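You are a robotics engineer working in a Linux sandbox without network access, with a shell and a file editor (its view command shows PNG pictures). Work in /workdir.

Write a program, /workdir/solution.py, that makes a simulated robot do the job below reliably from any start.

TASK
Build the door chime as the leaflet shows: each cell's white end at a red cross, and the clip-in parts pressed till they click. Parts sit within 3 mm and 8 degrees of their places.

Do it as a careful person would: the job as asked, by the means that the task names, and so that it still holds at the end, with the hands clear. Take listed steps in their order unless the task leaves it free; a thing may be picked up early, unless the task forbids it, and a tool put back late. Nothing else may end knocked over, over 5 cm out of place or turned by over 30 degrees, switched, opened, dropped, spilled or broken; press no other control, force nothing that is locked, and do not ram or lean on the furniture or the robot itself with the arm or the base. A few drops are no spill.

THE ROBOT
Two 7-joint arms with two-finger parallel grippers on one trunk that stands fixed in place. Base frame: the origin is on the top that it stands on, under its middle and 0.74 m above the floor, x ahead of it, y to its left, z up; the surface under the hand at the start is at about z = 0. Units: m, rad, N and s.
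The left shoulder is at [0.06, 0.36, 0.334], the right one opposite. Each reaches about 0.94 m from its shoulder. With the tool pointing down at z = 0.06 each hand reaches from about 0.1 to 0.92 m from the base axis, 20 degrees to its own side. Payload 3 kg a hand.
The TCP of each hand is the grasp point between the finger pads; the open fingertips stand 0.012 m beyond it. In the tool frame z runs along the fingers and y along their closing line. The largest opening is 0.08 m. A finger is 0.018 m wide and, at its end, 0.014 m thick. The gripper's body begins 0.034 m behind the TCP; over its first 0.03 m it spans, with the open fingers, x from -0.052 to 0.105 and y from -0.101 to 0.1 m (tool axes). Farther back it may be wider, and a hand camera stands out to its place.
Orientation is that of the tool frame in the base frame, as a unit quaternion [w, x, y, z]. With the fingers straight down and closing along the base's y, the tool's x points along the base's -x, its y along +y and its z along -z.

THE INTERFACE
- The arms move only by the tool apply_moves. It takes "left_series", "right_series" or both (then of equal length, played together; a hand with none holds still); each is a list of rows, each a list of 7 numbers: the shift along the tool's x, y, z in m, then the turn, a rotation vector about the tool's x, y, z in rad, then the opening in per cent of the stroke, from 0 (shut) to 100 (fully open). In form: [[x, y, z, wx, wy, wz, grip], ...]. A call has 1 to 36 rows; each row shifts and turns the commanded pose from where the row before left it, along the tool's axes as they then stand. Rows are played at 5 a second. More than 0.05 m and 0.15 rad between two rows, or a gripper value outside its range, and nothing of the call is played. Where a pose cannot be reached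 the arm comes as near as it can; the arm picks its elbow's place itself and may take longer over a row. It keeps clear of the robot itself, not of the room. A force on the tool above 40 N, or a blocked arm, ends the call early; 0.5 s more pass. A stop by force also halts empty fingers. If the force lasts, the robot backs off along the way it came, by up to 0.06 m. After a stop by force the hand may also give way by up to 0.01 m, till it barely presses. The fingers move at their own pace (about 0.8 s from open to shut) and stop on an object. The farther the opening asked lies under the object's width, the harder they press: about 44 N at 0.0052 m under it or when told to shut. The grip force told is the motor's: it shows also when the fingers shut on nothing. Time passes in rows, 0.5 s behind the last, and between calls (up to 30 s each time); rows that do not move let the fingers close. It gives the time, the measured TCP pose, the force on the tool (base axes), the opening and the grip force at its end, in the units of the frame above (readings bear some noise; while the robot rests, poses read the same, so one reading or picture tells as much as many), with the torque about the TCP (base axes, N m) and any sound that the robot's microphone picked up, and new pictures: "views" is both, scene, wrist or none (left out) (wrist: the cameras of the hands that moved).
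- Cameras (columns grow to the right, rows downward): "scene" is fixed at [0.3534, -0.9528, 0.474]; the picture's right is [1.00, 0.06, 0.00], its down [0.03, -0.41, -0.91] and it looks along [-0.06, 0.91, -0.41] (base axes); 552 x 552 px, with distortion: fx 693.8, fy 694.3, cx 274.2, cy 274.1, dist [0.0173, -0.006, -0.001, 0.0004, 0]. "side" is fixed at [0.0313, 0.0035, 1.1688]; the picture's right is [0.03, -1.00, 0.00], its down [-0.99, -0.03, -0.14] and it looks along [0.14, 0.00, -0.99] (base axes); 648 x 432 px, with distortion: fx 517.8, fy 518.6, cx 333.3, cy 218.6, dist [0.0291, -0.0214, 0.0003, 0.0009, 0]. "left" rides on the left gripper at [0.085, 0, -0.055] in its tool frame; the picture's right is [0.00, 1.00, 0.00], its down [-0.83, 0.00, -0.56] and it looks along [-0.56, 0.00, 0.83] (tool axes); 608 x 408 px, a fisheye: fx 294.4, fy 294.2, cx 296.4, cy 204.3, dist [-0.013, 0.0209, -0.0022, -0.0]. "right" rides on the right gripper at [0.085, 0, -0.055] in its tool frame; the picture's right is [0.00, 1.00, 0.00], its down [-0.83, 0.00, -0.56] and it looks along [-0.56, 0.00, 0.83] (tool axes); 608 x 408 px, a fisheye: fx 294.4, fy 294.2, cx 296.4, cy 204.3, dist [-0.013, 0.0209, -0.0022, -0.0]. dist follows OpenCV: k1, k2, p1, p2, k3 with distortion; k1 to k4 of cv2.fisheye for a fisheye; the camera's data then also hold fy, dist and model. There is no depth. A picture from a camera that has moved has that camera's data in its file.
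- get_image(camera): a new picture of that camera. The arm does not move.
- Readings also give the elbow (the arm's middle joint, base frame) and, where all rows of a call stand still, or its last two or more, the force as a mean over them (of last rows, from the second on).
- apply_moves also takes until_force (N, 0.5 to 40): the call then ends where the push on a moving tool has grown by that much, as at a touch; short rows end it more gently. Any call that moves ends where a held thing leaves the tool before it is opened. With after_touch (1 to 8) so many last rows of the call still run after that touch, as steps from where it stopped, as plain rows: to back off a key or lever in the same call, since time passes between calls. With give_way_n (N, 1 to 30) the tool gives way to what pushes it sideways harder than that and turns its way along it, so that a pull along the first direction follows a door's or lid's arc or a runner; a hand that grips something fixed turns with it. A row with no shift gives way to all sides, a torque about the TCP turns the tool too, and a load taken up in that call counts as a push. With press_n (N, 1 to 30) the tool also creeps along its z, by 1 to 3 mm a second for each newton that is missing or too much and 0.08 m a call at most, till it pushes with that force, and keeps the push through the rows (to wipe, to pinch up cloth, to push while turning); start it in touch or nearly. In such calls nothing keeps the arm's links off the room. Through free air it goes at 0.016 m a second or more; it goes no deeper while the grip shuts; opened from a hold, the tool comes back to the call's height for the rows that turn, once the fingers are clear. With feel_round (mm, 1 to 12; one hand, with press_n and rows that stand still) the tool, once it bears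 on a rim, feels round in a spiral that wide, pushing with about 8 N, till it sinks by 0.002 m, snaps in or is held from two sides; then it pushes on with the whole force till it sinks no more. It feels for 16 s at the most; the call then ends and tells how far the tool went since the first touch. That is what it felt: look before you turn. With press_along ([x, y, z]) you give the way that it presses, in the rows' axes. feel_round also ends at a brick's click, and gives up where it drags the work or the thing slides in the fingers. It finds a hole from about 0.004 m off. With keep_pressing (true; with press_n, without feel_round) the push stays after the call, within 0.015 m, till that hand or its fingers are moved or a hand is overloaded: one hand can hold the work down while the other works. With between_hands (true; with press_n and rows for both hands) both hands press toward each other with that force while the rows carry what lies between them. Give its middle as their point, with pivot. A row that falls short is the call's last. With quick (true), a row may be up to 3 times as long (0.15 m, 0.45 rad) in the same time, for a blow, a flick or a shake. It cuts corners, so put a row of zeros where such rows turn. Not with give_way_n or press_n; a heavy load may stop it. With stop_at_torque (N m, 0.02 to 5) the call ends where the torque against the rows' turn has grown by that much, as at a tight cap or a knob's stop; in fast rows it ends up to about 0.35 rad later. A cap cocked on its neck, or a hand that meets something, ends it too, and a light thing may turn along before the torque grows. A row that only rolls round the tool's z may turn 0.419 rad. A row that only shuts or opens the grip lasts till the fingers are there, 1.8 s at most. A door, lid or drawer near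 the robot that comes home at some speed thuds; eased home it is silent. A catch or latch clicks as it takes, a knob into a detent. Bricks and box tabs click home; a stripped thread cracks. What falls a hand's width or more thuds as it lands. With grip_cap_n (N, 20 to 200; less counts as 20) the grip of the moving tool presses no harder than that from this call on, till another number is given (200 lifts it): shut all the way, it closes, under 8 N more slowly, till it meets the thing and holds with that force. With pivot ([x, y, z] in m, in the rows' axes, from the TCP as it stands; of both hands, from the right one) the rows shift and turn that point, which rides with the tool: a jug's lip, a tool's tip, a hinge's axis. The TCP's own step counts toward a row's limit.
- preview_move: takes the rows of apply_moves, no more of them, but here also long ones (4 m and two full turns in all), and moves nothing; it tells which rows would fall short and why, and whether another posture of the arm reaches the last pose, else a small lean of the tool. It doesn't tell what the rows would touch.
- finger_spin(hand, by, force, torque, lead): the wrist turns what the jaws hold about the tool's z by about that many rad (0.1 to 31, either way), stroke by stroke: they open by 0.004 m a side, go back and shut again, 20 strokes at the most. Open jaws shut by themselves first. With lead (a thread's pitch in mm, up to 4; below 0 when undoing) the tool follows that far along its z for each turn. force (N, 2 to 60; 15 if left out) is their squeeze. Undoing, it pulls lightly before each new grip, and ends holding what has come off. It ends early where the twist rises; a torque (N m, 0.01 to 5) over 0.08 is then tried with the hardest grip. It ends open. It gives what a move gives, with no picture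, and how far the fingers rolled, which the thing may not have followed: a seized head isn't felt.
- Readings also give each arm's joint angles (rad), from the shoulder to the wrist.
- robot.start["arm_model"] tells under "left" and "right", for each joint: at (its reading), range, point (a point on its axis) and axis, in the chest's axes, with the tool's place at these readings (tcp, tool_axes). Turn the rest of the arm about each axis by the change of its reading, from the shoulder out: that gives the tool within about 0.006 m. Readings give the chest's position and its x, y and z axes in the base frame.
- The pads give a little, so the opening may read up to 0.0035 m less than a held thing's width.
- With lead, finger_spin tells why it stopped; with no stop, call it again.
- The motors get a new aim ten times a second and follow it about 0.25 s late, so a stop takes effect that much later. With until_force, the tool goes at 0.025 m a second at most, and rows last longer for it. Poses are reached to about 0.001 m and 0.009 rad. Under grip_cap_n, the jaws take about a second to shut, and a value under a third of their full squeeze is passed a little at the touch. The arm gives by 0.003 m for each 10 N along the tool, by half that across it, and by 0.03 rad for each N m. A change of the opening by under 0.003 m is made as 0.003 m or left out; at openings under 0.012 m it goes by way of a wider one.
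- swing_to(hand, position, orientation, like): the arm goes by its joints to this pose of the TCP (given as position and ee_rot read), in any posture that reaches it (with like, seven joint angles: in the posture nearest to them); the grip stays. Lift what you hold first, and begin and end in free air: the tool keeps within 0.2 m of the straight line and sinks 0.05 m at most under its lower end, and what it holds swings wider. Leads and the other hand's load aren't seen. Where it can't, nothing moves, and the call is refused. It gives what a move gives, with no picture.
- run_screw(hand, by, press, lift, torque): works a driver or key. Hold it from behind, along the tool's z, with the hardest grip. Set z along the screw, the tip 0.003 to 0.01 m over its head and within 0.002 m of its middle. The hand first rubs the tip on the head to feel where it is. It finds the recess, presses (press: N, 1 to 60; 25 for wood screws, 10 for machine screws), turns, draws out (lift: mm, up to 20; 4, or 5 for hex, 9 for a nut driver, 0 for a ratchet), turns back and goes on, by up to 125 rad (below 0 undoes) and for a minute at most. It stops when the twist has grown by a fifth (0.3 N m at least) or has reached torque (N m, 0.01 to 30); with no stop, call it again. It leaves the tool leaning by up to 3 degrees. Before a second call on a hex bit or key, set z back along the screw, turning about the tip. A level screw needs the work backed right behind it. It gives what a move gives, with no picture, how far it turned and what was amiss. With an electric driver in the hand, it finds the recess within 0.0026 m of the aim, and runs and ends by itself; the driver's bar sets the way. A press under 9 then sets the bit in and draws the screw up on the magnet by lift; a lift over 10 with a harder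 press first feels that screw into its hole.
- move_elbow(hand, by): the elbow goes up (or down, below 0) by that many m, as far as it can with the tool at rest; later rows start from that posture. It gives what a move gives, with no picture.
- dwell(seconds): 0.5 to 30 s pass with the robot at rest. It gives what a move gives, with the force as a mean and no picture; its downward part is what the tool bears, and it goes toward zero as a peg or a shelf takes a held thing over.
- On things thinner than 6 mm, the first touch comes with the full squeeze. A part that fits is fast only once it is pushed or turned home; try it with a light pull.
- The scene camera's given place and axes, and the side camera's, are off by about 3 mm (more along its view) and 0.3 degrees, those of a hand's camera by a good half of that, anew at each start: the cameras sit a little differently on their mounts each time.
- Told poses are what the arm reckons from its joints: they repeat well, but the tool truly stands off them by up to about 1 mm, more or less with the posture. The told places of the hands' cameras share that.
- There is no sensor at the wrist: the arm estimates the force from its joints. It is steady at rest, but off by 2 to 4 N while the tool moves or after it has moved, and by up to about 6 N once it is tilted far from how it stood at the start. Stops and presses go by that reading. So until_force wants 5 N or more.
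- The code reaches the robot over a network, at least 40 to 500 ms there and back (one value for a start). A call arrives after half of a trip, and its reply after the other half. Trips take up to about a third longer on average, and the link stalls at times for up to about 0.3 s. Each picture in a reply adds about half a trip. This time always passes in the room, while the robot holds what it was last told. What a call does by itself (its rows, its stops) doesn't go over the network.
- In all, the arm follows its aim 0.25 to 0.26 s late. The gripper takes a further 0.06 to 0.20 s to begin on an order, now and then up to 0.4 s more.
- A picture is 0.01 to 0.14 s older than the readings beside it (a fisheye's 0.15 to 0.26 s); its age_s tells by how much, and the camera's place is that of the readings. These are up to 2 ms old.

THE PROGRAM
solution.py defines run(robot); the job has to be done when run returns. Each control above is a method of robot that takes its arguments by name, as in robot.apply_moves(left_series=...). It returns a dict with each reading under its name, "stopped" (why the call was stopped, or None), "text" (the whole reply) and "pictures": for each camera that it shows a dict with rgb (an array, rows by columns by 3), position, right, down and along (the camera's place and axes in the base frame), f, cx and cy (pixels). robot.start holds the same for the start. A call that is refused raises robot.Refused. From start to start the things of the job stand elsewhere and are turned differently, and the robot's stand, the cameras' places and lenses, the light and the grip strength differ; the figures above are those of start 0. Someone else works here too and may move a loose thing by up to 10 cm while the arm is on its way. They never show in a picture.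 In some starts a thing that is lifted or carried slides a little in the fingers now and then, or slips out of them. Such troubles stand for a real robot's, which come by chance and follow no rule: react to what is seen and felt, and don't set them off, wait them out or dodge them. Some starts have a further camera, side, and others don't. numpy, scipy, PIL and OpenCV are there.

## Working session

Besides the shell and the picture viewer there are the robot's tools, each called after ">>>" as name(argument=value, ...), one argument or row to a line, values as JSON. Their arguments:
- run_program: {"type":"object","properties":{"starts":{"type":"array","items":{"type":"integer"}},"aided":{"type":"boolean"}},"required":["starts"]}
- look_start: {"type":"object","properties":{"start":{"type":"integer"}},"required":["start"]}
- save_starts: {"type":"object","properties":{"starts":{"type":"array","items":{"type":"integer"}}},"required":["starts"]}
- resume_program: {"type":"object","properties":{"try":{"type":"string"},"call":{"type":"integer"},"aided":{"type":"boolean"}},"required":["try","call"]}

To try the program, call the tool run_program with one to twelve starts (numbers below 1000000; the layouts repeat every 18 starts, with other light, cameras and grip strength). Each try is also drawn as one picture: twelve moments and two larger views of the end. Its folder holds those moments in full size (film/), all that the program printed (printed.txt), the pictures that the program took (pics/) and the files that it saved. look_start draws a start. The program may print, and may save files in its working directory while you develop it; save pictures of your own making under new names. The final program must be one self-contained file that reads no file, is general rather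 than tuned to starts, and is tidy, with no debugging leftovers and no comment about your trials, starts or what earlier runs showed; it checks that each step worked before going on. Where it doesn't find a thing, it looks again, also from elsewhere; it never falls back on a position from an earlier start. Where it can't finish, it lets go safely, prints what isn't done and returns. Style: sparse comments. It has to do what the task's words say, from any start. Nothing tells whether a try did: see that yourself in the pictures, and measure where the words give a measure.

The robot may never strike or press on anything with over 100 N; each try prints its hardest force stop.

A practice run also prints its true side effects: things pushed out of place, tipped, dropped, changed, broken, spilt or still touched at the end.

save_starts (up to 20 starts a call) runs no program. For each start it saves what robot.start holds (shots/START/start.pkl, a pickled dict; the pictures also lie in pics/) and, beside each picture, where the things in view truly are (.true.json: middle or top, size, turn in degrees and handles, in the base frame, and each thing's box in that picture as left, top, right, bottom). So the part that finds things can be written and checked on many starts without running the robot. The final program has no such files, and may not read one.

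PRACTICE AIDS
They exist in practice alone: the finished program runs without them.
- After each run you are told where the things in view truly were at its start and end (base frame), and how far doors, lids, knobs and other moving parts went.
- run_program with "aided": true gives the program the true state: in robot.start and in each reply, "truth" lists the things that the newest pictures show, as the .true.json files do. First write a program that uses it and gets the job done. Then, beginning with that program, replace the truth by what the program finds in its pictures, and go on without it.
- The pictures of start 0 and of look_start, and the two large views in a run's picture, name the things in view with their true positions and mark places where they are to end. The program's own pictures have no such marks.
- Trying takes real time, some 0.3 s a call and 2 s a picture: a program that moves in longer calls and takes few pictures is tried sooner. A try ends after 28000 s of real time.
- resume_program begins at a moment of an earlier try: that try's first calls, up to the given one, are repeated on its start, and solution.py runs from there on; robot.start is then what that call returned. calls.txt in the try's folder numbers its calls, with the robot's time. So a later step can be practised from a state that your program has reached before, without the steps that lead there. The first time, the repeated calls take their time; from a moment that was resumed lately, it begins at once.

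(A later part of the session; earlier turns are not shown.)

```bash
cd /workdir && cat src/c_xchart.py src/h_bench.py
```

```text
# ---------------------------------------------------------------- the table from above

# The mix of red, green and blue in which a bar's top edge stands out from wood.
GLINTS = {SHORT_BAR: (-0.47, 0, 1), LONG_BAR: (0.5, 0.5, -1.8)}


def gather(views, images, points, scene=()):
    """What each view's image has at a grid of points, and whether the view shows them."""
    values, shown = [], []
    for view, image in zip(views, images):
        near = np.linalg.norm(points - view.pose[:3, 3], axis=-1) < 0.72
        pixels = np.full(near.shape + (2,), -9, np.float32)
        pixels[near] = view.project(points[near])
        values.append(cv2.remap(image.astype(np.float32), pixels, None, cv2.INTER_LINEAR))
        shown.append(cv2.remap(view.expected(list(scene)), pixels, None, cv2.INTER_NEAREST) != UNKNOWN)
    return np.array(values), np.array(shown)


def averaged(values, shown):
    return (np.sum(values * shown, 0) / np.maximum(shown.sum(0), 1)).astype(np.float32)


def bare(views, points, scene=()):
    """Whether some view sees the table's wood at the points, and whether any view shows them."""
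    wood, shown = gather(views, [view.wood for view in views], points, scene)
    return np.any((wood > 0.5) & shown, 0), shown.any(0)


class Chart:
    """A square in the x-y plane of a pose, in cells of that size."""

    def __init__(self, pose, half, cell):
        self.pose, self.cell, self.middle = pose, cell, round(half / cell)
        cells = np.indices(2 * [2 * self.middle + 1]).transpose(1, 2, 0)
        self.offsets, self.points = (cells - self.middle) * cell, self.places(cells)

    def places(self, cells, yaw=0.0):
        return apply(self.pose, (cells - self.middle) * self.cell @ yawed(yaw).T[:2])

    def morph(self, mask, operation, width):
        disc = cv2.getStructuringElement(cv2.MORPH_ELLIPSE, 2 * [round(width / self.cell / 2) * 2 + 1])
        return cv2.morphologyEx(mask.astype(np.uint8), operation, disc) > 0

    def over(self, values, x, y):
        """For each cell, the mean over a rectangle (mm) beside it."""
        spans = np.array([x, y]) * MM / self.cell
        size = np.round(np.ptp(spans, axis=1) / 2 - 0.01).astype(int) * 2 + 1
        return np.roll(cv2.blur(values, size[::-1].tolist()), -np.round(spans.mean(1)).astype(int), (0, 1))

    def search(self, layers, score, yaws):
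        """The best score of a pattern in the layers, and the pose at which it gets it."""
        found = []
        for yaw in np.radians(yaws):
            turn = cv2.getRotationMatrix2D((self.middle, self.middle), -yaw / DEG, 1)
            scores = score(*(cv2.warpAffine(layer.astype(np.float32), turn, layer.shape) for layer in layers))
            cell = np.array(np.unravel_index(scores.argmax(), scores.shape))
            found.append((scores.max(), frame(self.places(cell, yaw), self.pose[:3, :3] @ yawed(yaw))))
        return max(found, key=lambda option: option[0])


def table_chart(height=0.0):
    return Chart(frame((0.35, 0, height)), 0.9, 2 * MM)


def find_plate(views):
    """Finds the mat's green border, then the plate on it; its pockets tell which way round it lies."""
    chart = table_chart()

    def border(mat):
        return sum(chart.over(mat, about(140), about(6, 99 * side)) + chart.over(mat, about(10, 131 * side), about(105)) for side in (1, -1))
    green = averaged(*gather(views, [view.paints == MAT for view in views], chart.points))
    score, pose = chart.search([green], border, np.arange(0, 180, 3))
    views = sorted(views, key=lambda view: np.linalg.norm(view.pose[:3, 3] - pose[:3, 3]))[:4]
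    fits = [fit(views, PLATE, pose @ frame(PLATE_TOP * EZ, yawed(turn)), [], ON_TABLE, (8, 4, 2)) for turn in (0, np.pi)]
    pose, quality = max(fits, key=lambda option: option[1])
    return pose if score > 1.4 and quality > 0.35 else None


def find_moved_plate(view, pose):
    """The pose near the given one at which the plate's outline holds the most white, with the least white round it."""
    chart = Chart(pose, 0.28, 2 * MM)

    def outline(white):
        return 1.6 * chart.over(white, about(120), about(92)) - chart.over(white, about(134), about(103))
    return chart.search([averaged(*gather([view], [view.paints == WHITE], chart.points))], outline, np.arange(-60, 61, 3))[1]


def find_leaflet(views):
    """Finds the leaflet's foot: a wide patch without wood that is pale along its front."""
    chart = table_chart()
    wood, _ = bare(views, chart.points)
    pale = averaged(*gather(views, [view.paints == WHITE for view in views], chart.points))

    def foot(wood, pale):
        sides = sum(chart.over(wood, about(9, 219 * side), (1, 30)) - chart.over(wood, about(9, 201 * side), (1, 30)) for side in (1, -1))
        return chart.over(pale - wood, about(209), (1, 15)) + chart.over(wood, about(209), (-15, -1)) + sides / 4
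    score, pose = chart.search([wood, pale], foot, np.arange(-120, -60))
    return pose if score > 1.5 else None


def find_clutter(chart, strange):
    """A box around each patch of strange cells, somewhat higher than it is wide."""
    boxes = []
    count, labels = cv2.connectedComponents(chart.morph(strange, cv2.MORPH_OPEN, 0.016).astype(np.uint8))
    for label in range(1, count):
        middle, size, angle = cv2.minAreaRect(chart.points[labels == label][:, :2].astype(np.float32))
        half = np.array(size) / 2 + 4 * MM
        boxes.append(Boxes.around([((*-half, 0), (*half, min(3 * half.min(), 0.15)))], frame((*middle, 0), yawed(angle * DEG))))
    return boxes


def find_bar(views, kind, chart, yaws, scene, allowed=True):
    """Finds the top edge of a bar in the chart's plane; also tells how much of its length shows."""
    glints, shown = gather(views, [view.image @ GLINTS[kind] for view in views], chart.points, scene)
    flank = 3 + 3 * chart.cell / MM

    def edge(glint, known):
        beside = np.maximum(*(chart.over(glint, about(0.5), about(1, flank * side)) for side in (1, -1)))
        ridge = np.tanh(np.maximum(chart.over(glint, about(0.5), about(1)) - beside, 0) / 20) - 0.25
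        return chart.over(ridge * (chart.over(known, about(1), about(flank + 1)) > 0.99), about(kind.body[0] / MM), about(0.5)) / 0.75
    score, pose = chart.search([averaged(glints, shown), shown.any(0) & allowed], edge, yaws)
    return pose @ frame(-2 * kind.centre), score


# ---------------------------------------------------------------- what is where

class Part:
    """A loose part. checked: seen from close by; sigma: how its pose may vary; jammed: it stands too high in its seat.

    in_hand: its pose in the holding tool's frame; shown: that pose as the hand's camera last had it."""

    def __init__(self, kind, pose, sigma=ON_TABLE):
        self.kind, self.pose, self.sigma = kind, pose, sigma
        self.checked, self.jammed, self.setbacks = False, False, 0
        self.in_hand = self.shown = None

    @property
    def centre(self):
        return apply(self.pose, self.kind.centre)

    @property
    def on_edge(self):
        """Whether it is a bar that stands upright, as in its rack."""
        return self.kind in BARS and self.pose[2, 2] > 0.9

    def distance(self, place):
        return bulk_box(self.kind.shape, self.pose).distances(place[None]).min()


def bulk_box(shape, pose, margin=0.0):
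    return Boxes.around([(shape.corners.min(0), shape.corners.max(0))], pose, margin)


def leaflet_boxes(pose):
    """The leaflet's sloping front, its back, and the wall behind the table; before it is found, wherever these may be."""
    if pose is None:
        return Boxes.around([((0.42, -2, 0), (1.5, 2, 0.27)), ((0.69, -2, 0), (1.5, 2, 2))])
    slope = pose @ frame(axes=rot(np.arctan2(265, 145) * EX))
    return (Boxes.around([((-0.21, 0, -0.05), (0.21, 0.302, 0))], slope)
            + Boxes.around([((-0.21, 0.06, 0), (0.21, 0.195, 0.1)), ((-0.21, 0.1, 0), (0.21, 0.195, 0.17))], pose)
            + Boxes.around([((0.11, -2, 0), (0.5, 2, 2))], frame(apply(pose, (0, 0.0965, 0)))))


def holder_boxes(part):
    """The tray under a cell, or the rack under a bar."""
    if part.kind is CELL:
        return Boxes.around([((-0.045, -0.02, -TRAY_FLOOR), (0.045, 0.02, 0.006))], part.pose)
    return Boxes.around([((x - 0.009, -0.027, -RACK_FLOOR), (x + 0.009, 0.027, 0.007)) for x in (0.05, -0.05)], part.pose)


class Bench:
    """All that is known about the things on the table."""

    def __init__(self, robot):
        self.arms = [Arm(robot, side) for side in ("left", "right")]
        self.plate = self.leaflet = self.free = self.last_aim = None
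        self.last_seen, self.refuted = {}, []
        self.loose, self.seated, self.holders = [], [], []
        self.clutter = [Boxes.around([((0.1, -2, 0), (1.5, 2, 0.06))])]

    def built(self):
        return [] if self.plate is None else [(PLATE, self.plate)] + [(kind.shape, self.plate @ seat) for kind, seat in self.seated]

    def scene(self, without=None):
        """The (shape, pose) of each known thing."""
        things = self.built() + [(part.kind.shape, part.pose) for part in self.loose if part is not without]
        things += [(arm.held.kind.shape, arm.pose @ arm.held.in_hand) for arm in self.arms if arm.held and arm.held is not without]
        return things + ([] if self.leaflet is None else [(LEAFLET, self.leaflet)])

    def room(self, arm, without=None, planning=False):
        detail = bulk = sum(self.holders + self.clutter, Boxes.around([]))
        things = [(shape, pose, 0.0) for shape, pose in self.built()]
        things += [(part.kind.shape, part.pose, (1 if part.checked else 3) * MM) for part in self.loose if part is not without]
        for shape, pose, margin in things:
            detail, bulk = detail + Boxes.around(shape.bounds, pose, margin), bulk + bulk_box(shape, pose, margin)
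        other = self.other(arm)
        return Room(arm.chain, detail, bulk, leaflet_boxes(self.leaflet), other.chain.links(other.parking if planning else other.angles), planning)

    def other(self, arm):
        return self.arms[1 - self.arms.index(arm)]

    def arms_for(self, place):
        """The arms, the one that works more easily at that place first."""
        return sorted(self.arms, key=lambda arm: arm.strain(place) + 0.08 * arm.parked())

    def spots(self, room, near):
        """Free places on the table at which to put a part down, the handiest first."""
        clearance = room.bulk.distances(self.free + 0.02 * EZ).min(1)
        strain = np.min([arm.strain(self.free) for arm in self.arms], 0)
        cramped = np.maximum(0.2 - TRUNK.distances(self.free + 0.02 * EZ).min(1), 0)
        costs = 0.4 * np.linalg.norm(self.free - near, axis=1) + strain + 3 * cramped - 3 * np.minimum(clearance, 0.13)
        spots = []
        for index in np.argsort(costs):
            if clearance[index] > 0.06 and len(spots) < 6 and all(np.linalg.norm(self.free[index] - spot) > 0.12 for spot in spots):
                spots.append(self.free[index])
        return spots

    def missing(self):
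        """The kinds of which fewer parts are known than the chime has."""
        known = [part.kind for part in self.loose + [arm.held for arm in self.arms if arm.held]] + [kind for kind, _ in self.seated]
        return [kind for kind, count in KIT.items() if known.count(kind) < count]

    def clearances(self, places, parts=()):
        """How far places on the table are from the robot, the leaflet, the plate and those parts; 0 if out of reach."""
        boxes = TRUNK + leaflet_boxes(self.leaflet) + bulk_box(PLATE, self.plate)
        boxes = sum([bulk_box(part.kind.shape, part.pose) for part in parts], boxes)
        near = (np.linalg.norm(places - self.plate[:3, 3], axis=-1) < 0.8) & (places[..., 0] > 0.03)
        clearances = np.zeros(near.shape)
        for box in range(len(boxes.centres)):
            distances = boxes[[box]].distances(places[near] * [1, 1, 0] + 0.01 * EZ)[:, 0]
            clearances[near] = np.minimum(clearances[near], distances) if box else distances
        return clearances

    def chart_table(self, views):
        """Finds the parts, what holds them, the other things that stand about, and the free places."""
        self.clutter = []
        self.notice_bars(views)
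        self.notice(views)
        self.holders = [holder_boxes(part) for part in self.loose if part.kind is CELL or part.on_edge]
        chart = table_chart()
        wood, shown = bare(views, chart.points, [(LEAFLET, self.leaflet)])
        self.clutter = find_clutter(chart, shown & ~wood & (self.clearances(chart.points, self.loose) > 0.015))
        free = chart.morph(chart.morph(wood, cv2.MORPH_CLOSE, 0.024), cv2.MORPH_ERODE, 0.1)
        free &= (np.linalg.norm(chart.points - self.plate[:3, 3], axis=-1) < 0.62) & (chart.points[..., 0] > 0.1)
        self.free = chart.points[::10, ::10][free[::10, ::10]]

    def misleads(self, place):
        """Whether a closer look has twice found nothing there."""
        return sum(np.linalg.norm(place - other) < 0.03 for other in self.refuted) > 1

    def notice_bars(self, views):
        """Adds the missing bars that the views show standing in their rack."""
        for kind in [kind for kind in BARS if kind in self.missing()]:
            chart = table_chart(RACK_FLOOR + 2 * kind.body[2])
            allowed = (self.clearances(chart.points, self.loose) > 0.02) & (np.linalg.norm(chart.points - self.plate[:3, 3], axis=-1) < 0.65)
            pose, score = find_bar(views, kind, chart, np.arange(0, 180, 1.5), [(LEAFLET, self.leaflet)], allowed)
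            if score > 0.35 and not self.misleads(apply(pose, kind.centre)):
                self.loose.append(Part(kind, pose))

    def gone(self, view, part):
        points = apply(part.pose, part.kind.centre + part.kind.body * (np.indices((5, 5, 5)).reshape(3, -1).T - 2) / 3)
        sights, pixels = points - view.pose[:3, 3], view.project(points)
        depth, behind, _ = view.render(unit(sights), self.scene(part))
        seen = view.covers(pixels) & (behind != UNKNOWN) & (depth > np.linalg.norm(sights, axis=1))
        columns, rows = np.round(pixels[seen]).astype(int).T
        own = np.isin(view.paints[rows, columns], part.kind.shape.paint)
        return seen.mean() > 0.7 and np.linalg.norm(sights[0]) < 0.45 and own.mean() < 0.04

    def supports(self, kind, place):
        """The heights at which a part may lie there, each with how level it then lies."""
        foot = place[None] * [1, 1, 0]
        if bulk_box(PLATE, self.plate).distances(foot).min() == 0:
            return [(floor, ASKEW) for floor in (2 * MM, PLATE_TOP + 3 * MM, PLATE_TOP + 15 * MM, PLATE_TOP + 30 * MM)]
        in_tray = kind is CELL and (not self.holders or any(holder.distances(foot).min() == 0 for holder in self.holders))
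        return [(TRAY_FLOOR * in_tray, ON_TABLE), ((9 if kind in BARS else 4) * MM, ASKEW)]

    def recognise(self, views, paint, place, without=None):
        """The sighting of a part of that paint which explains the views best, or None."""
        sightings = []
        for kind in [kind for kind in KIT if kind.paint == paint]:
            for floor, sigma in self.supports(kind, place):
                if not any(sighting.kind is kind and sighting.quality > 0.7 for sighting in sightings):
                    sight = place - views[-1].pose[:3, 3]
                    middle = place + sight * (floor + 0.015 - place[2]) / sight[2]
                    sighting = identify(views, kind, middle, self.scene(without), floor, sigma, without and without.pose)
                    sightings += [sighting] if sighting and sighting.good() else []
        return max(sightings, key=lambda sighting: sighting.worth, default=None)

    def notice(self, views, anything=False):
        """Forgets the parts that the views show to be gone, and adds those that they show anew: the missing ones, or any."""
        def wanted():
            return [kind for kind in KIT if kind in self.missing() or (anything and kind not in BARS)]
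        self.loose = [part for part in self.loose if part.on_edge or not any(self.gone(view, part) for view in views)]
        hints, tried = [], []
        for view in views if wanted() else []:
            expected = view.expected(self.scene())
            for kind in wanted():
                fallen = [np.unique(kind.shape.paint)] * (kind in self.last_seen)
                hints += [(distance, place, kind.paint, view) for paints in [[kind.paint], *fallen] for distance, place in blobs(view, kind, paints, expected)]
        for distance, place, paint, view in sorted(hints, key=lambda hint: (hint[2] == GREY, hint[0])):
            taken = [TRUNK] + [bulk_box(part.kind.shape, part.pose, 7 * MM) for part in self.loose if paint in (part.kind.paint, GREY)]
            taken += self.clutter if distance > 0.25 else []
            if (paint not in [kind.paint for kind in wanted()] or np.linalg.norm(place - self.plate[:3, 3]) > 0.7 or self.misleads(place)
                    or any(boxes.distances(place[None]).min() < 5 * MM for boxes in taken)
                    or any(seen is view and np.linalg.norm(place - other) < 0.01 for other, seen in tried)):
                continue
            tried.append((place, view))
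            sighting = self.recognise([view], paint, place)
            if sighting and (paint in [kind.paint for kind in self.missing()] or (sighting.sigma is ON_TABLE and sighting.quality > 0.7)):
                self.loose.append(Part(sighting.kind, sighting.pose, sighting.sigma))
```

```bash
cd /workdir && export OMP_NUM_THREADS=1 && ls runs && cat > x.py <<'EOF'
from dev import *
import glob
def leaf(views):
    chart = table_chart()
    wood, _ = bare(views, chart.points)
    pale = averaged(*gather(views, [view.paints == WHITE for view in views], chart.points))
    def foot(wood, pale):
        sides = sum(chart.over(wood, about(9, 219 * side), (1, 30)) - chart.over(wood, about(9, 201 * side), (1, 30)) for side in (1, -1))
        return chart.over(pale - wood, about(209), (1, 15)) + chart.over(wood, about(209), (-15, -1)) + sides / 4
    return chart.search([wood, pale], foot, np.arange(-120, -60))
def mat(views):
    chart = table_chart()
    def border(mat):
        return sum(chart.over(mat, about(140), about(6, 99 * side)) + chart.over(mat, about(10, 131 * side), about(105)) for side in (1, -1))
    green = averaged(*gather(views, [view.paints == MAT for view in views], chart.points))
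    score, pose = chart.search([green], border, np.arange(0, 180, 3))
    views = sorted(views, key=lambda view: np.linalg.norm(view.pose[:3, 3] - pose[:3, 3]))[:4]
    fits = [fit(views, PLATE, pose @ frame(PLATE_TOP * EZ, yawed(turn)), [], ON_TABLE, (8, 4, 2)) for turn in (0, np.pi)]
    return score,[round(f[1],2) for f in fits]
for d in sorted(glob.glob('runs/*')):
    fs=sorted(glob.glob(d+'/v00[0-7].pkl'))
    if len(fs)<8: continue
    try: vs=[loadv(f) for f in fs]
    except Exception as e: print(d,'x'); continue
    vs=[v for v in vs if v.tool[2,3]>0.2]
    if len(vs)<6: continue
    s,p=leaf(vs); print(d,len(vs),round(s,2),(p[:2,3]*1e3).round(), round(np.degrees(np.arctan2(p[1,0],p[0,0]))), mat(vs),flush=True)
EOF
timeout 560 python x.py
```

```text
002_start10
003_start3
005_start3
006_start3
007_start3
008_start3
009_start3
010_start3
011_start0
011_start1
011_start10
011_start13
011_start15
011_start16
011_start2
011_start4
011_start5
011_start6
011_start7
011_start9
012_start0
012_start1
012_start2
012_start4
013_start0
014_start0
015_start1
015_start4
016_start1
017_start36
017_start37
017_start38
017_start39
018_start3
019_start3
020_start4
runs/011_start16 8 2.21 [549. -67.] -89 (np.float32(2.5778396), [0.33, 0.59])
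runs/011_start5 8 2.24 [588. 142.] -93 (np.float32(2.8794112), [0.43, 0.74])
runs/011_start7 8 2.35 [ 580. -120.] -90 (np.float32(2.5613766), [0.43, 0.89])
runs/012_start0 8 2.37 [497.  22.] -93 (np.float32(2.5241315), [0.47, 0.75])
runs/012_start1 8 2.33 [587. 172.] -89 (np.float32(2.6737032), [0.42, 0.85])
runs/012_start2 8 2.31 [ 553. -137.] -88 (np.float32(3.103588), [0.37, 0.69])
runs/012_start4 8 2.38 [588. -44.] -88 (np.float32(2.9089274), [0.37, 0.66])
runs/017_start36 8 2.36 [495.  23.] -92 (np.float32(3.1679306), [0.49, 0.9])
runs/017_start37 8 2.34 [585. 170.] -89 (np.float32(2.8799226), [0.31, 0.54])
runs/017_start38 8 2.31 [ 553. -137.] -88 (np.float32(3.3840978), [0.42, 0.81])
runs/017_start39 8 2.42 [602.  50.] -90 (np.float32(3.0798361), [0.42, 0.94])
runs/020_start4 8 2.4 [588. -44.] -88 (np.float32(3.0232334), [0.32, 0.65])
```

```bash
cd /workdir && export OMP_NUM_THREADS=1 && cp -r src src_bak5 && python - <<'EOF'
from ed import sub
sub('c_xchart.py','return pose if score > 1.5 else None','return pose if score > 1.3 else None')
s=open('exp/e11.py').read()
s=s.replace("""            if job[0] == 'nudge':""","""            if job[0] == 'steps':
                for i in job[1]: b.install(*STEPS[i])
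            elif job[0] == 'nudge':""")
open('exp/e11.py','w').write(s)
EOF
python mksub.py "{4:[('nudge',12,[8,9],0.007),(13,0.04,0)], 1:[(12,0.025,0),(13,0.05,0.04)], 7:[(12,0.05,'spot'),(13,0.05,'plate')], 10:[(12,0.05,0),(13,0.1,0.015)], 3:[('steps',[3,4,5])], 0:[('steps',[0,1])], 8:[('steps',[2,6,7])], 16:[('steps',[8,9,12])], 2:[('steps',[10,11,13])], 5:[('steps',[3,4,5])], 11:[('steps',[0,1,2])], 9:[('steps',[6,7,8])]}" exp/e11.py; python truth.py 2>/dev/null | head -5; python - <<'EOF'
import json,glob
f=sorted(glob.glob('/workdir/shots/4/pics/*.true.json'))[0]
d=json.load(open(f)); 
print(type(d)); L=d if isinstance(d,list) else d.get('things',d)
print([t for t in L if 'tone bar' in t['name']][:1])
EOF
```

```text
2237 solution.py
{0.5933: [('nudge', 12, [8, 9], 0.007), (13, 0.04, 0)], 0.4119: [(12, 0.025, 0), (13, 0.05, 0.04)], 0.4931: [(12, 0.05, 'spot'), (13, 0.05, 'plate')], 0.6374: [(12, 0.05, 0), (13, 0.1, 0.015)], 0.5486: [('steps', [3, 4, 5])], 0.5057: [('steps', [0, 1])], 0.5554: [('steps', [2, 6, 7])], 0.545: [('steps', [8, 9, 12])], 0.6292: [('steps', [10, 11, 13])], 0.3543: [('steps', [3, 4, 5])], 0.6332: [('steps', [0, 1, 2])], 0.5318: [('steps', [6, 7, 8])]}
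bar mount {(0.016, 0.018, 0.023)} {(90, (0.0, 0.016))} 72
    0:(0.38,0.18,45) 0:(0.29,0.22,-30) 0:(0.21,0.31,-2) 0:(0.23,0.41,13) 1:(0.62,0.47,116) 1:(0.42,0.39,108) 1:(0.53,0.34,12) 1:(0.27,0.64,-66) 2:(0.12,-0.12,34) 2:(0.45,-0.09,30) 2:(0.34,0.13,177) 2:(0.29,0.13,-52) 3:(0.13,0.26,-29) 3:(0.49,0.09,-169) 3:(0.25,0.23,150) 3:(0.49,0.18,109) 4:(0.22,0.34,-92) 4:(0.57,0.26,-90) 4:(0.51,0.08,43) 4:(0.28,0.19,-163) 5:(0.51,0.21,-58) 5:(0.40,0.57,-9) 5:(0.50,0.30,168) 5:(0.56,0.54,41) 6:(0.43,0.17,-176) 6:(0.43,0.08,131) 6:(0.32,0.24,15) 6:(0.48,0.12,71) 7:(0.36,0.27,-38) 7:(0.30,0.24,92) 7:(0.32,0.30,-99) 7:(0.40,0.31,-33) 8:(0.44,-0.10,14) 8:(0.48,-0.02,-65) 8:(0.56,0.17,-21) 8:(0.25,0.18,-163) 9:(0.58,0.29,117) 9:(0.41,0.17,109) 9:(0.50,0.08,-30) 9:(0.21,0.05,-26) 10:(0.27,0.15,18) 10:(0.38,0.39,6) 10:(0.09,0.07,126) 10:(0.13,0.19,-15) 11:(0.30,0.19,-90) 11:(0.25,0.06,-20) 11:(0.32,0.27,-122) 11:(0.41,0.36,132) 12:(0.34,0.25,165) 12:(0.25,0.29,-4) 12:(0.55,0.11,-3) 12:(0.40,0.12,-141) 13:(0.33,0.24,-97) 13:(0.56,0.27,-16) 13:(0.40,0.32,155) 13:(0.59,0.15,143) 14:(0.51,0.10,35) 14:(0.23,0.18,8) 14:(0.25,0.32,-178) 14:(0.30,0.33,-134) 15:(0.53,0.20,-19) 15:(0.36,0.24,90) 15:(0.66,0.25,154) 15:(0.40,0.19,146) 16:(0.16,0.20,41) 16:(0.45,0.07,-76) 16:(0.35,0.36,-14) 16:(0.14,0.25,71) 17:(0.54,0.30,-70) 17:(0.17,0.01,-46) 17:(0.22,0.20,-25) 17:(0.55,0.12,58)
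cell strap {(0.018, 0.064, 0.012)} {(0, (0.0, 0.012))} 18
    0:(0.23,-0.23,124) 1:(0.56,-0.08,-86) 2:(0.47,-0.49,-89) 3:(0.31,-0.18,-89) 4:(0.53,-0.16,-168) 5:(0.40,-0.17,49) 6:(0.50,-0.21,176) 7:(0.36,-0.32,111) 8:(0.23,-0.46,-80) 9:(0.40,-0.23,-122) 10:(0.42,-0.16,-94) 11:(0.22,-0.53,-47) 12:(0.55,-0.43,88) 13:(0.55,-0.40,113) 14:(0.55,-0.01,167) 15:(0.38,-0.40,-73) 16:(0.27,-0.25,-61) 17:(0.21,-0.30,26)
chime cell {(0.026, 0.026, 0.05)} {(90, (0.002, 0.031))} 36
<class 'dict'>
[{'name': 'long tone bar', 'centre': [0.45, 0.305, 0.019], 'size': [0.2, 0.003, 0.026], 'yaw': -90.0, 'tilt': 0, 'foot_top_z': [0.006, 0.032], 'box': [164, -32, 404, -18]}]
```

>>> run_program(
  starts=[4,1,7,10,3,0,8,16,2,5,11,9],
  aided=true,
)

```text
start 4: the program ran to its end; ended at 492 s after 165 calls; force stops 2, the hardest at 43 N; side effects: none; picture: runs/021_start4/film.png
truly, at the start (base frame, m): long tone bar middle [0.45, 0.305, 0.019], turned -90.0 degrees; short tone bar middle [0.5, 0.305, 0.019], turned -90.0 degrees; chime cell middle [0.472, -0.197, 0.017], turned 180.0 degrees; chime cell middle [0.472, -0.283, 0.017], turned 180.0 degrees; bar mount middle [0.221, 0.345, 0.008], turned -92.0 degrees; bar mount middle [0.57, 0.258, 0.008], turned -90.0 degrees; bar mount middle [0.51, 0.084, 0.008], turned 43.0 degrees; bar mount middle [0.278, 0.19, 0.008], turned -163.0 degrees; long resonator middle [0.358, 0.392, 0.01], turned 165.0 degrees; short resonator middle [0.601, 0.323, 0.01], turned 104.0 degrees; striker coil middle [0.333, -0.215, 0.012], turned -62.0 degrees; striker coil middle [0.215, -0.37, 0.012], turned 2.0 degrees; terminal block middle [0.355, -0.413, 0.007], turned 111.0 degrees; cell strap middle [0.529, -0.159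, 0.006], turned -168.0 degrees; door chime leaflet middle [0.68, -0.039, 0.133], turned -88.0 degrees; chime back plate middle [0.345, 0.02, 0.022], turned -90.0 degrees
truly, at the end (base frame, m): 
the bar mount is not where it was; trying again

start 1: the program ran to its end; ended at 210 s after 63 calls; force stops 0; side effects: none; picture: runs/021_start1/film.png
truly, at the start (base frame, m): long tone bar middle [0.45, 0.505, 0.019], turned -90.0 degrees; short tone bar middle [0.5, 0.505, 0.019], turned -90.0 degrees; chime cell middle [0.472, 0.003, 0.017], turned 180.0 degrees; chime cell middle [0.472, -0.083, 0.017], turned 180.0 degrees; bar mount middle [0.617, 0.47, 0.008], turned 116.0 degrees; bar mount middle [0.418, 0.39, 0.008], turned 108.0 degrees; bar mount middle [0.526, 0.345, 0.008], turned 12.0 degrees; bar mount middle [0.268, 0.639, 0.008], turned -66.0 degrees; long resonator middle [0.272, 0.53, 0.01], turned -141.0 degrees; short resonator middle [0.388, 0.467, 0.01], turned -111.0 degrees; striker coil middle [0.407, -0.128, 0.012], turned -13.0 degrees; striker coil middle [0.351, 0.005, 0.012], turned -35.0 degrees; terminal block middle [0.21, -0.228, 0.007], turned -37.0 degrees; cell strap middle [0.555, -0.081, 0.006], turned -86.0 degrees; door chime leaflet middle [0.679, 0.173, 0.133], turned -89.0 degrees; chime back plate middle [0.345, 0.22, 0.022], turned -90.0 degrees
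truly, at the end (base frame, m): long tone bar middle [0.45, 0.506, 0.019], turned -90.0 degrees; short tone bar middle [0.477, 0.5, 0.017], turned -83.0 degrees; chime cell middle [0.472, 0.003, 0.017], turned 180.0 degrees; chime cell middle [0.472, -0.083, 0.017], turned 180.0 degrees; bar mount middle [0.617, 0.47, 0.008], turned 116.0 degrees; bar mount middle [0.418, 0.39, 0.008], turned 108.0 degrees; bar mount middle [0.526, 0.345, 0.008], turned 12.0 degrees; bar mount middle [0.268, 0.639, 0.008], turned -66.0 degrees; long resonator middle [0.272, 0.53, 0.01], turned -141.0 degrees; short resonator middle [0.388, 0.467, 0.01], turned -111.0 degrees; striker coil middle [0.407, -0.128, 0.012], turned -13.0 degrees; striker coil middle [0.351, 0.005, 0.012], turned -35.0 degrees; terminal block middle [0.21, -0.228, 0.007], turned -37.0 degrees; cell strap middle [0.555, -0.081, 0.006], turned -86.0 degrees

start 7: the program ran to its end; ended at 242 s after 78 calls; force stops 0; side effects: none; picture: runs/021_start7/film.png
truly, at the start (base frame, m): long tone bar middle [0.45, 0.205, 0.019], turned -90.0 degrees; short tone bar middle [0.5, 0.205, 0.019], turned -90.0 degrees; chime cell middle [0.472, -0.297, 0.017], turned 180.0 degrees; chime cell middle [0.472, -0.383, 0.017], turned 180.0 degrees; bar mount middle [0.364, 0.266, 0.008], turned -38.0 degrees; bar mount middle [0.304, 0.239, 0.008], turned 92.0 degrees; bar mount middle [0.318, 0.297, 0.008], turned -99.0 degrees; bar mount middle [0.399, 0.31, 0.008], turned -33.0 degrees; long resonator middle [0.172, 0.204, 0.01], turned -34.0 degrees; short resonator middle [0.36, 0.136, 0.01], turned -154.0 degrees; striker coil middle [0.525, -0.208, 0.012], turned -21.0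 degrees; striker coil middle [0.425, -0.536, 0.012], turned -91.0 degrees; terminal block middle [0.209, -0.158, 0.007], turned 33.0 degrees; cell strap middle [0.365, -0.32, 0.006], turned 111.0 degrees; door chime leaflet middle [0.679, -0.119, 0.133], turned -90.0 degrees; chime back plate middle [0.345, -0.08, 0.022], turned -90.0 degrees
truly, at the end (base frame, m): long tone bar middle [0.49, 0.465, 0.013], turned -91.0 degrees; short tone bar middle [0.345, -0.069, 0.025], turned -90.0 degrees; chime cell middle [0.472, -0.297, 0.017], turned 180.0 degrees; chime cell middle [0.472, -0.383, 0.017], turned 180.0 degrees; bar mount middle [0.364, 0.266, 0.008], turned -38.0 degrees; bar mount middle [0.304, 0.239, 0.008], turned 92.0 degrees; bar mount middle [0.318, 0.297, 0.008], turned -99.0 degrees; bar mount middle [0.399, 0.31, 0.008], turned -33.0 degrees; long resonator middle [0.172, 0.204, 0.01], turned -34.0 degrees; short resonator middle [0.36, 0.136, 0.01], turned -154.0 degrees; striker coil middle [0.525, -0.208, 0.012], turned -21.0 degrees; striker coil middle [0.425, -0.536, 0.012], turned -91.0 degrees; terminal block middle [0.209, -0.158, 0.007], turned 33.0 degrees; cell strap middle [0.365, -0.32, 0.006], turned 111.0 degrees

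start 10: the program ran to its end; ended at 192 s after 62 calls; force stops 0; side effects: none; picture: runs/021_start10/film.png
truly, at the start (base frame, m): long tone bar middle [0.35, 0.255, 0.019], turned -90.0 degrees; short tone bar middle [0.4, 0.255, 0.019], turned -90.0 degrees; chime cell middle [0.372, -0.247, 0.017], turned 180.0 degrees; chime cell middle [0.372, -0.333, 0.017], turned 180.0 degrees; bar mount middle [0.266, 0.147, 0.008], turned 18.0 degrees; bar mount middle [0.38, 0.388, 0.008], turned 6.0 degrees; bar mount middle [0.093, 0.065, 0.008], turned 126.0 degrees; bar mount middle [0.128, 0.194, 0.008], turned -15.0 degrees; long resonator middle [0.525, 0.304, 0.01], turned -121.0 degrees; short resonator middle [0.22, 0.286, 0.01], turned -61.0 degrees; striker coil middle [0.237, -0.412, 0.012], turned -175.0 degrees; striker coil middle [0.446, -0.4, 0.012], turned -4.0 degrees; terminal block middle [0.335, -0.408, 0.007], turned 4.0 degrees; cell strap middle [0.421, -0.158, 0.006], turned -94.0 degrees; door chime leaflet middle [0.583, -0.107, 0.133], turned -85.0 degrees; chime back plate middle [0.245, -0.03, 0.022], turned -90.0 degrees
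truly, at the end (base frame, m): long tone bar middle [0.35, 0.256, 0.024], turned -90.0 degrees; short tone bar middle [0.415, 0.25, 0.012], turned -110.0 degrees; chime cell middle [0.372, -0.247, 0.017], turned 180.0 degrees; chime cell middle [0.372, -0.333, 0.017], turned 180.0 degrees; bar mount middle [0.266, 0.147, 0.008], turned 18.0 degrees; bar mount middle [0.38, 0.388, 0.008], turned 6.0 degrees; bar mount middle [0.093, 0.065, 0.008], turned 126.0 degrees; bar mount middle [0.128, 0.194, 0.008], turned -15.0 degrees; long resonator middle [0.525, 0.304, 0.01], turned -121.0 degrees; short resonator middle [0.22, 0.286, 0.01], turned -61.0 degrees; striker coil middle [0.237, -0.412, 0.012], turned -175.0 degrees; striker coil middle [0.446, -0.4, 0.012], turned -4.0 degrees; terminal block middle [0.335, -0.408, 0.007], turned 4.0 degrees; cell strap middle [0.421, -0.158, 0.006], turned -94.0 degrees

start 3: the program ran to its end; ended at 192 s after 61 calls; force stops 1, the hardest at 40 N; side effects: none; picture: runs/021_start3/film.png
truly, at the start (base frame, m): long tone bar middle [0.45, 0.305, 0.019], turned -90.0 degrees; short tone bar middle [0.5, 0.305, 0.019], turned -90.0 degrees; chime cell middle [0.472, -0.197, 0.017], turned 180.0 degrees; chime cell middle [0.472, -0.283, 0.017], turned 180.0 degrees; bar mount middle [0.127, 0.261, 0.008], turned -29.0 degrees; bar mount middle [0.491, 0.091, 0.008], turned -169.0 degrees; bar mount middle [0.253, 0.226, 0.008], turned 150.0 degrees; bar mount middle [0.491, 0.181, 0.008], turned 109.0 degrees; long resonator middle [0.516, 0.013, 0.01], turned 173.0 degrees; short resonator middle [0.387, 0.312, 0.01], turned 122.0 degrees; striker coil middle [0.379, -0.423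, 0.012], turned -95.0 degrees; striker coil middle [0.295, -0.282, 0.012], turned 150.0 degrees; terminal block middle [0.376, -0.36, 0.007], turned -102.0 degrees; cell strap middle [0.309, -0.184, 0.006], turned -89.0 degrees; door chime leaflet middle [0.696, 0.052, 0.133], turned -90.0 degrees; chime back plate middle [0.345, 0.02, 0.022], turned -90.0 degrees
truly, at the end (base frame, m): long tone bar middle [0.45, 0.305, 0.019], turned -90.0 degrees; short tone bar middle [0.5, 0.305, 0.019], turned -90.0 degrees; chime cell middle [0.323, -0.063, 0.02], turned 0.0 degrees; chime cell middle [0.366, -0.063, 0.02], turned -179.0 degrees; bar mount middle [0.127, 0.261, 0.008], turned -29.0 degrees; bar mount middle [0.491, 0.091, 0.008], turned -169.0 degrees; bar mount middle [0.253, 0.226, 0.008], turned 150.0 degrees; bar mount middle [0.491, 0.181, 0.008], turned 109.0 degrees; long resonator middle [0.516, 0.013, 0.01], turned 173.0 degrees; short resonator middle [0.387, 0.312, 0.01], turned 122.0 degrees; striker coil middle [0.379, -0.423, 0.012], turned -95.0 degrees; striker coil middle [0.295, -0.282, 0.012], turned 150.0 degrees; terminal block middle [0.376, -0.36, 0.007], turned -102.0 degrees; cell strap middle [0.345, -0.063, 0.04], turned 90.0 degrees
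the strap is not where it was; trying again

start 0: the program ran to its end; ended at 335 s after 137 calls; force stops 0; side effects: none; picture: runs/021_start0/film.png
truly, at the start (base frame, m): long tone bar middle [0.35, 0.305, 0.019], turned -90.0 degrees; short tone bar middle [0.4, 0.305, 0.019], turned -90.0 degrees; chime cell middle [0.372, -0.197, 0.017], turned 180.0 degrees; chime cell middle [0.372, -0.283, 0.017], turned 180.0 degrees; bar mount middle [0.381, 0.185, 0.008], turned 45.0 degrees; bar mount middle [0.293, 0.22, 0.008], turned -30.0 degrees; bar mount middle [0.207, 0.31, 0.008], turned -2.0 degrees; bar mount middle [0.232, 0.41, 0.008], turned 13.0 degrees; long resonator middle [0.43, 0.043, 0.01], turned -103.0 degrees; short resonator middle [0.113, 0.238, 0.01], turned -137.0 degrees; striker coil middle [0.44, -0.204, 0.012], turned 7.0 degrees; striker coil middle [0.249, -0.404, 0.012], turned 33.0 degrees; terminal block middle [0.148, -0.245, 0.007], turned -36.0 degrees; cell strap middle [0.235, -0.233, 0.006], turned 124.0 degrees; door chime leaflet middle [0.591, 0.02, 0.133], turned -92.0 degrees
truly, at the end (base frame, m): long tone bar middle [0.35, 0.305, 0.019], turned -90.0 degrees; short tone bar middle [0.4, 0.305, 0.019], turned -90.0 degrees; chime cell middle [0.372, -0.197, 0.017], turned 180.0 degrees; chime cell middle [0.372, -0.283, 0.017], turned 180.0 degrees; bar mount middle [0.381, 0.185, 0.008], turned 45.0 degrees; bar mount middle [0.293, 0.22, 0.008], turned -30.0 degrees; bar mount middle [0.207, 0.31, 0.008], turned -2.0 degrees; bar mount middle [0.232, 0.41, 0.008], turned 13.0 degrees; long resonator middle [0.43, 0.043, 0.01], turned -103.0 degrees; short resonator middle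 [0.113, 0.238, 0.01], turned -137.0 degrees; striker coil middle [0.246, 0.097, 0.024], turned -90.0 degrees; striker coil middle [0.246, 0.045, 0.024], turned -90.0 degrees; terminal block middle [0.148, -0.245, 0.007], turned -36.0 degrees; cell strap middle [0.235, -0.233, 0.006], turned 124.0 degrees
the coil has slid in the fingers; trying again
the coil has slipped out of the fingers; trying again
the right arm stopped: stopped in row 3 (right hand): the held thing left the tool; the commanded pose is now the measured one; trying again

start 8: the program ran to its end; ended at 357 s after 140 calls; force stops 0; side effects: none; picture: runs/021_start8/film.png
truly, at the start (base frame, m): long tone bar middle [0.4, 0.155, 0.019], turned -90.0 degrees; short tone bar middle [0.45, 0.155, 0.019], turned -90.0 degrees; chime cell middle [0.422, -0.347, 0.017], turned 180.0 degrees; chime cell middle [0.422, -0.433, 0.017], turned 180.0 degrees; bar mount middle [0.436, -0.101, 0.008], turned 14.0 degrees; bar mount middle [0.484, -0.018, 0.008], turned -65.0 degrees; bar mount middle [0.559, 0.165, 0.008], turned -21.0 degrees; bar mount middle [0.249, 0.185, 0.008], turned -163.0 degrees; long resonator middle [0.216, 0.087, 0.01], turned -64.0 degrees; short resonator middle [0.302, 0.093, 0.01], turned -103.0 degrees; striker coil middle [0.48, -0.418, 0.012], turned 7.0 degrees; striker coil middle [0.132, -0.469, 0.012], turned -81.0 degrees; terminal block middle [0.307, -0.352, 0.007], turned 150.0 degrees; cell strap middle [0.231, -0.457, 0.006], turned -80.0 degrees; door chime leaflet middle [0.631, -0.141, 0.133], turned -95.0 degrees; chime back plate middle [0.295, -0.13, 0.022], turned -90.0 degrees
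truly, at the end (base frame, m): long tone bar middle [0.4, 0.155, 0.019], turned -90.0 degrees; short tone bar middle [0.45, 0.155, 0.019], turned -90.0 degrees; chime cell middle [0.422, -0.347, 0.017], turned 180.0 degrees; chime cell middle [0.422, -0.433, 0.017], turned 180.0 degrees; bar mount middle [0.436, -0.101, 0.008], turned 14.0 degrees; bar mount middle [0.484, -0.018, 0.008], turned -65.0 degrees; bar mount middle [0.559, 0.165, 0.008], turned -21.0 degrees; bar mount middle [0.249, 0.185, 0.008], turned -163.0 degrees; long resonator middle [0.219, -0.131, 0.024], turned -90.0 degrees; short resonator middle [0.372, -0.131, 0.024], turned -90.0 degrees; striker coil middle [0.48, -0.418, 0.012], turned 7.0 degrees; striker coil middle [0.132, -0.469, 0.012], turned -81.0 degrees; terminal block middle [0.295, -0.15, 0.018], turned -90.0 degrees; cell strap middle [0.231, -0.457, 0.006], turned -80.0 degrees
the terminal block is not where it was; trying again

start 16: the program ran to its end; ended at 530 s after 183 calls; force stops 1, the hardest at 40 N; side effects: none; picture: runs/021_start16/film.png
truly, at the start (base frame, m): long tone bar middle [0.4, 0.255, 0.019], turned -90.0 degrees; short tone bar middle [0.45, 0.255, 0.019], turned -90.0 degrees; chime cell middle [0.422, -0.247, 0.017], turned 180.0 degrees; chime cell middle [0.422, -0.333, 0.017], turned 180.0 degrees; bar mount middle [0.162, 0.202, 0.008], turned 41.0 degrees; bar mount middle [0.447, 0.07, 0.008], turned -76.0 degrees; bar mount middle [0.355, 0.358, 0.008], turned -14.0 degrees; bar mount middle [0.145, 0.251, 0.008], turned 71.0 degrees; long resonator middle [0.279, 0.289, 0.01], turned 115.0 degrees; short resonator middle [0.185, 0.144, 0.01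], turned 10.0 degrees; striker coil middle [0.099, -0.159, 0.012], turned -38.0 degrees; striker coil middle [0.315, -0.408, 0.012], turned -157.0 degrees; terminal block middle [0.442, -0.153, 0.007], turned -114.0 degrees; cell strap middle [0.27, -0.254, 0.006], turned -61.0 degrees; door chime leaflet middle [0.643, -0.062, 0.133], turned -90.0 degrees
truly, at the end (base frame, m): long tone bar middle [0.414, 0.253, 0.017], turned -88.0 degrees; short tone bar middle [0.45, 0.255, 0.019], turned -90.0 degrees; chime cell middle [0.422, -0.247, 0.017], turned 180.0 degrees; chime cell middle [0.422, -0.333, 0.017], turned 180.0 degrees; bar mount middle [0.247, -0.086, 0.019], turned -90.0 degrees; bar mount middle [0.246, 0.025, 0.019], turned -90.0 degrees; bar mount middle [0.355, 0.358, 0.008], turned -14.0 degrees; bar mount middle [0.145, 0.251, 0.008], turned 71.0 degrees; long resonator middle [0.279, 0.289, 0.01], turned 115.0 degrees; short resonator middle [0.185, 0.144, 0.01], turned 10.0 degrees; striker coil middle [0.099, -0.159, 0.012], turned -38.0 degrees; striker coil middle [0.315, -0.408, 0.012], turned -157.0 degrees; terminal block middle [0.442, -0.153, 0.007], turned -114.0 degrees; cell strap middle [0.27, -0.254, 0.006], turned -61.0 degrees
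the right arm stopped: stopped in row 13 (right hand): the held thing left the tool; the commanded pose is now the measured one; trying again
the right arm stopped: stopped in row 15 (right hand): the held thing left the tool; the commanded pose is now the measured one; trying again
the right arm stopped: stopped in row 3 (right hand): the held thing left the tool; the commanded pose is now the measured one; trying again
the long tone bar is not where it was; trying again
the long tone bar is not where it was; trying again
the long tone bar is not where it was; trying again
the long tone bar is not where it was; trying again
the long tone bar is not where it was; trying again
the long tone bar is not where it was; trying again
the long tone bar is not where it was; trying again
the long tone bar is not where it was; trying again
gave up ('steps', [8, 9, 12]) the long tone bar is not where it was

start 2: the program ran to its end; ended at 331 s after 108 calls; force stops 1, the hardest at 40 N; side effects: none; picture: runs/021_start2/film.png
truly, at the start (base frame, m): long tone bar middle [0.4, 0.155, 0.019], turned -90.0 degrees; short tone bar middle [0.45, 0.155, 0.019], turned -90.0 degrees; chime cell middle [0.422, -0.347, 0.017], turned 180.0 degrees; chime cell middle [0.422, -0.433, 0.017], turned 180.0 degrees; bar mount middle [0.119, -0.118, 0.008], turned 34.0 degrees; bar mount middle [0.451, -0.093, 0.008], turned 30.0 degrees; bar mount middle [0.338, 0.134, 0.008], turned 177.0 degrees; bar mount middle [0.295, 0.129, 0.008], turned -52.0 degrees; long resonator middle [0.177, 0.066, 0.01], turned -23.0 degrees; short resonator middle [0.146, 0.243, 0.01], turned -169.0 degrees; striker coil middle [0.471, -0.222, 0.012], turned 41.0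 degrees; striker coil middle [0.319, -0.421, 0.012], turned -114.0 degrees; terminal block middle [0.333, -0.503, 0.007], turned -16.0 degrees; cell strap middle [0.467, -0.487, 0.006], turned -89.0 degrees; door chime leaflet middle [0.646, -0.132, 0.133], turned -87.0 degrees
truly, at the end (base frame, m): long tone bar middle [0.4, 0.155, 0.019], turned -90.0 degrees; short tone bar middle [0.344, -0.13, 0.031], turned 90.0 degrees; chime cell middle [0.422, -0.347, 0.017], turned 180.0 degrees; chime cell middle [0.422, -0.433, 0.017], turned 180.0 degrees; bar mount middle [0.119, -0.118, 0.008], turned 34.0 degrees; bar mount middle [0.344, -0.176, 0.019], turned -90.0 degrees; bar mount middle [0.338, 0.134, 0.008], turned 177.0 degrees; bar mount middle [0.344, -0.082, 0.019], turned -90.0 degrees; long resonator middle [0.177, 0.066, 0.01], turned -23.0 degrees; short resonator middle [0.146, 0.243, 0.01], turned -169.0 degrees; striker coil middle [0.471, -0.222, 0.012], turned 41.0 degrees; striker coil middle [0.319, -0.421, 0.012], turned -114.0 degrees; terminal block middle [0.333, -0.503, 0.007], turned -16.0 degrees; cell strap middle [0.467, -0.487, 0.006], turned -89.0 degrees

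start 5: the program ran to its end; ended at 209 s after 68 calls; force stops 0; side effects: none; picture: runs/021_start5/film.png
truly, at the start (base frame, m): long tone bar middle [0.45, 0.505, 0.019], turned -90.0 degrees; short tone bar middle [0.5, 0.505, 0.019], turned -90.0 degrees; chime cell middle [0.472, 0.003, 0.017], turned 180.0 degrees; chime cell middle [0.472, -0.083, 0.017], turned 180.0 degrees; bar mount middle [0.507, 0.209, 0.008], turned -58.0 degrees; bar mount middle [0.399, 0.571, 0.008], turned -9.0 degrees; bar mount middle [0.499, 0.296, 0.008], turned 168.0 degrees; bar mount middle [0.56, 0.542, 0.008], turned 41.0 degrees; long resonator middle [0.154, 0.536, 0.01], turned -91.0 degrees; short resonator middle [0.285, 0.444, 0.01], turned -143.0 degrees; striker coil middle [0.146, 0.124, 0.012], turned 138.0 degrees; striker coil middle [0.498, -0.219, 0.012], turned -170.0 degrees; terminal block middle [0.53, -0.099, 0.007], turned -112.0 degrees; cell strap middle [0.395, -0.173, 0.006], turned 49.0 degrees; door chime leaflet middle [0.684, 0.138, 0.133], turned -93.0 degrees; chime back plate middle [0.345, 0.22, 0.022], turned -90.0 degrees
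truly, at the end (base frame, m): long tone bar middle [0.45, 0.505, 0.019], turned -90.0 degrees; short tone bar middle [0.5, 0.505, 0.019], turned -90.0 degrees; chime cell middle [0.321, 0.137, 0.02], turned 0.0 degrees; chime cell middle [0.365, 0.136, 0.02], turned 180.0 degrees; bar mount middle [0.507, 0.209, 0.008], turned -58.0 degrees; bar mount middle [0.399, 0.571, 0.008], turned -9.0 degrees; bar mount middle [0.499, 0.296, 0.008], turned 168.0 degrees; bar mount middle [0.56, 0.542, 0.008], turned 41.0 degrees; long resonator middle [0.154, 0.536, 0.01], turned -91.0 degrees; short resonator middle [0.285, 0.444, 0.01], turned -143.0 degrees; striker coil middle [0.146, 0.124, 0.012], turned 138.0 degrees; striker coil middle [0.498, -0.219, 0.012], turned -170.0 degrees; terminal block middle [0.53, -0.099, 0.007], turned -112.0 degrees; cell strap middle [0.344, 0.137, 0.04], turned -90.0 degrees

start 11: the program ran to its end; ended at 353 s after 119 calls; force stops 0; side effects: none; picture: runs/021_start11/film.png
truly, at the start (base frame, m): long tone bar middle [0.45, 0.155, 0.019], turned -90.0 degrees; short tone bar middle [0.5, 0.155, 0.019], turned -90.0 degrees; chime cell middle [0.472, -0.347, 0.017], turned 180.0 degrees; chime cell middle [0.472, -0.433, 0.017], turned 180.0 degrees; bar mount middle [0.301, 0.191, 0.008], turned -90.0 degrees; bar mount middle [0.253, 0.061, 0.008], turned -20.0 degrees; bar mount middle [0.318, 0.274, 0.008], turned -122.0 degrees; bar mount middle [0.415, 0.356, 0.008], turned 132.0 degrees; long resonator middle [0.382, 0.198, 0.01], turned 102.0 degrees; short resonator middle [0.583, 0.198, 0.01], turned -123.0 degrees; striker coil middle [0.511, -0.188, 0.012], turned 5.0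 degrees; striker coil middle [0.218, -0.423, 0.012], turned -74.0 degrees; terminal block middle [0.531, -0.29, 0.007], turned -148.0 degrees; cell strap middle [0.217, -0.528, 0.006], turned -47.0 degrees; door chime leaflet middle [0.684, -0.089, 0.133], turned -91.0 degrees; chime back plate middle [0.345, -0.13, 0.022], turned -90.0 degrees
truly, at the end (base frame, m): long tone bar middle [0.45, 0.155, 0.019], turned -90.0 degrees; short tone bar middle [0.5, 0.155, 0.019], turned -90.0 degrees; chime cell middle [0.472, -0.347, 0.017], turned 180.0 degrees; chime cell middle [0.472, -0.433, 0.017], turned 180.0 degrees; bar mount middle [0.301, 0.191, 0.008], turned -90.0 degrees; bar mount middle [0.253, 0.061, 0.008], turned -20.0 degrees; bar mount middle [0.318, 0.274, 0.008], turned -122.0 degrees; bar mount middle [0.415, 0.356, 0.008], turned 132.0 degrees; long resonator middle [0.382, 0.198, 0.01], turned 102.0 degrees; short resonator middle [0.583, 0.198, 0.01], turned -123.0 degrees; striker coil middle [0.345, -0.05, 0.024], turned -90.0 degrees; striker coil middle [0.345, -0.102, 0.024], turned -90.0 degrees; terminal block middle [0.345, -0.148, 0.018], turned -90.0 degrees; cell strap middle [0.217, -0.528, 0.006], turned -47.0 degrees

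start 9: the program ran to its end; ended at 353 s after 135 calls; force stops 0; side effects: none; picture: runs/021_start9/film.png
truly, at the start (base frame, m): long tone bar middle [0.45, 0.255, 0.019], turned -90.0 degrees; short tone bar middle [0.5, 0.255, 0.019], turned -90.0 degrees; chime cell middle [0.472, -0.247, 0.017], turned 180.0 degrees; chime cell middle [0.472, -0.333, 0.017], turned 180.0 degrees; bar mount middle [0.58, 0.291, 0.008], turned 117.0 degrees; bar mount middle [0.405, 0.172, 0.008], turned 109.0 degrees; bar mount middle [0.504, 0.079, 0.008], turned -30.0 degrees; bar mount middle [0.21, 0.051, 0.008], turned -26.0 degrees; long resonator middle [0.219, 0.296, 0.01], turned -88.0 degrees; short resonator middle [0.328, 0.271, 0.01], turned 175.0 degrees; striker coil middle [0.318, -0.365, 0.012], turned -87.0 degrees; striker coil middle [0.31, -0.498, 0.012], turned 103.0 degrees; terminal block middle [0.499, -0.097, 0.007], turned -61.0 degrees; cell strap middle [0.399, -0.23, 0.006], turned -122.0 degrees; door chime leaflet middle [0.669, -0.059, 0.133], turned -81.0 degrees; chime back plate middle [0.345, -0.03, 0.022], turned -90.0 degrees
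truly, at the end (base frame, m): long tone bar middle [0.45, 0.255, 0.019], turned -90.0 degrees; short tone bar middle [0.5, 0.255, 0.019], turned -90.0 degrees; chime cell middle [0.472, -0.247, 0.017], turned 180.0 degrees; chime cell middle [0.472, -0.333, 0.017], turned 180.0 degrees; bar mount middle [0.58, 0.291, 0.008], turned 117.0 degrees; bar mount middle [0.295, -0.086, 0.019], turned -90.0 degrees; bar mount middle [0.504, 0.079, 0.008], turned -30.0 degrees; bar mount middle [0.21, 0.051, 0.008], turned -26.0 degrees; long resonator middle [0.268, -0.03, 0.024], turned -90.0 degrees; short resonator middle [0.421, -0.031, 0.024], turned -90.0 degrees; striker coil middle [0.318, -0.365, 0.012], turned -87.0 degrees; striker coil middle [0.31, -0.498, 0.012], turned 103.0 degrees; terminal block middle [0.499, -0.097, 0.007], turned -61.0 degrees; cell strap middle [0.399, -0.23, 0.006], turned -122.0 degrees
```

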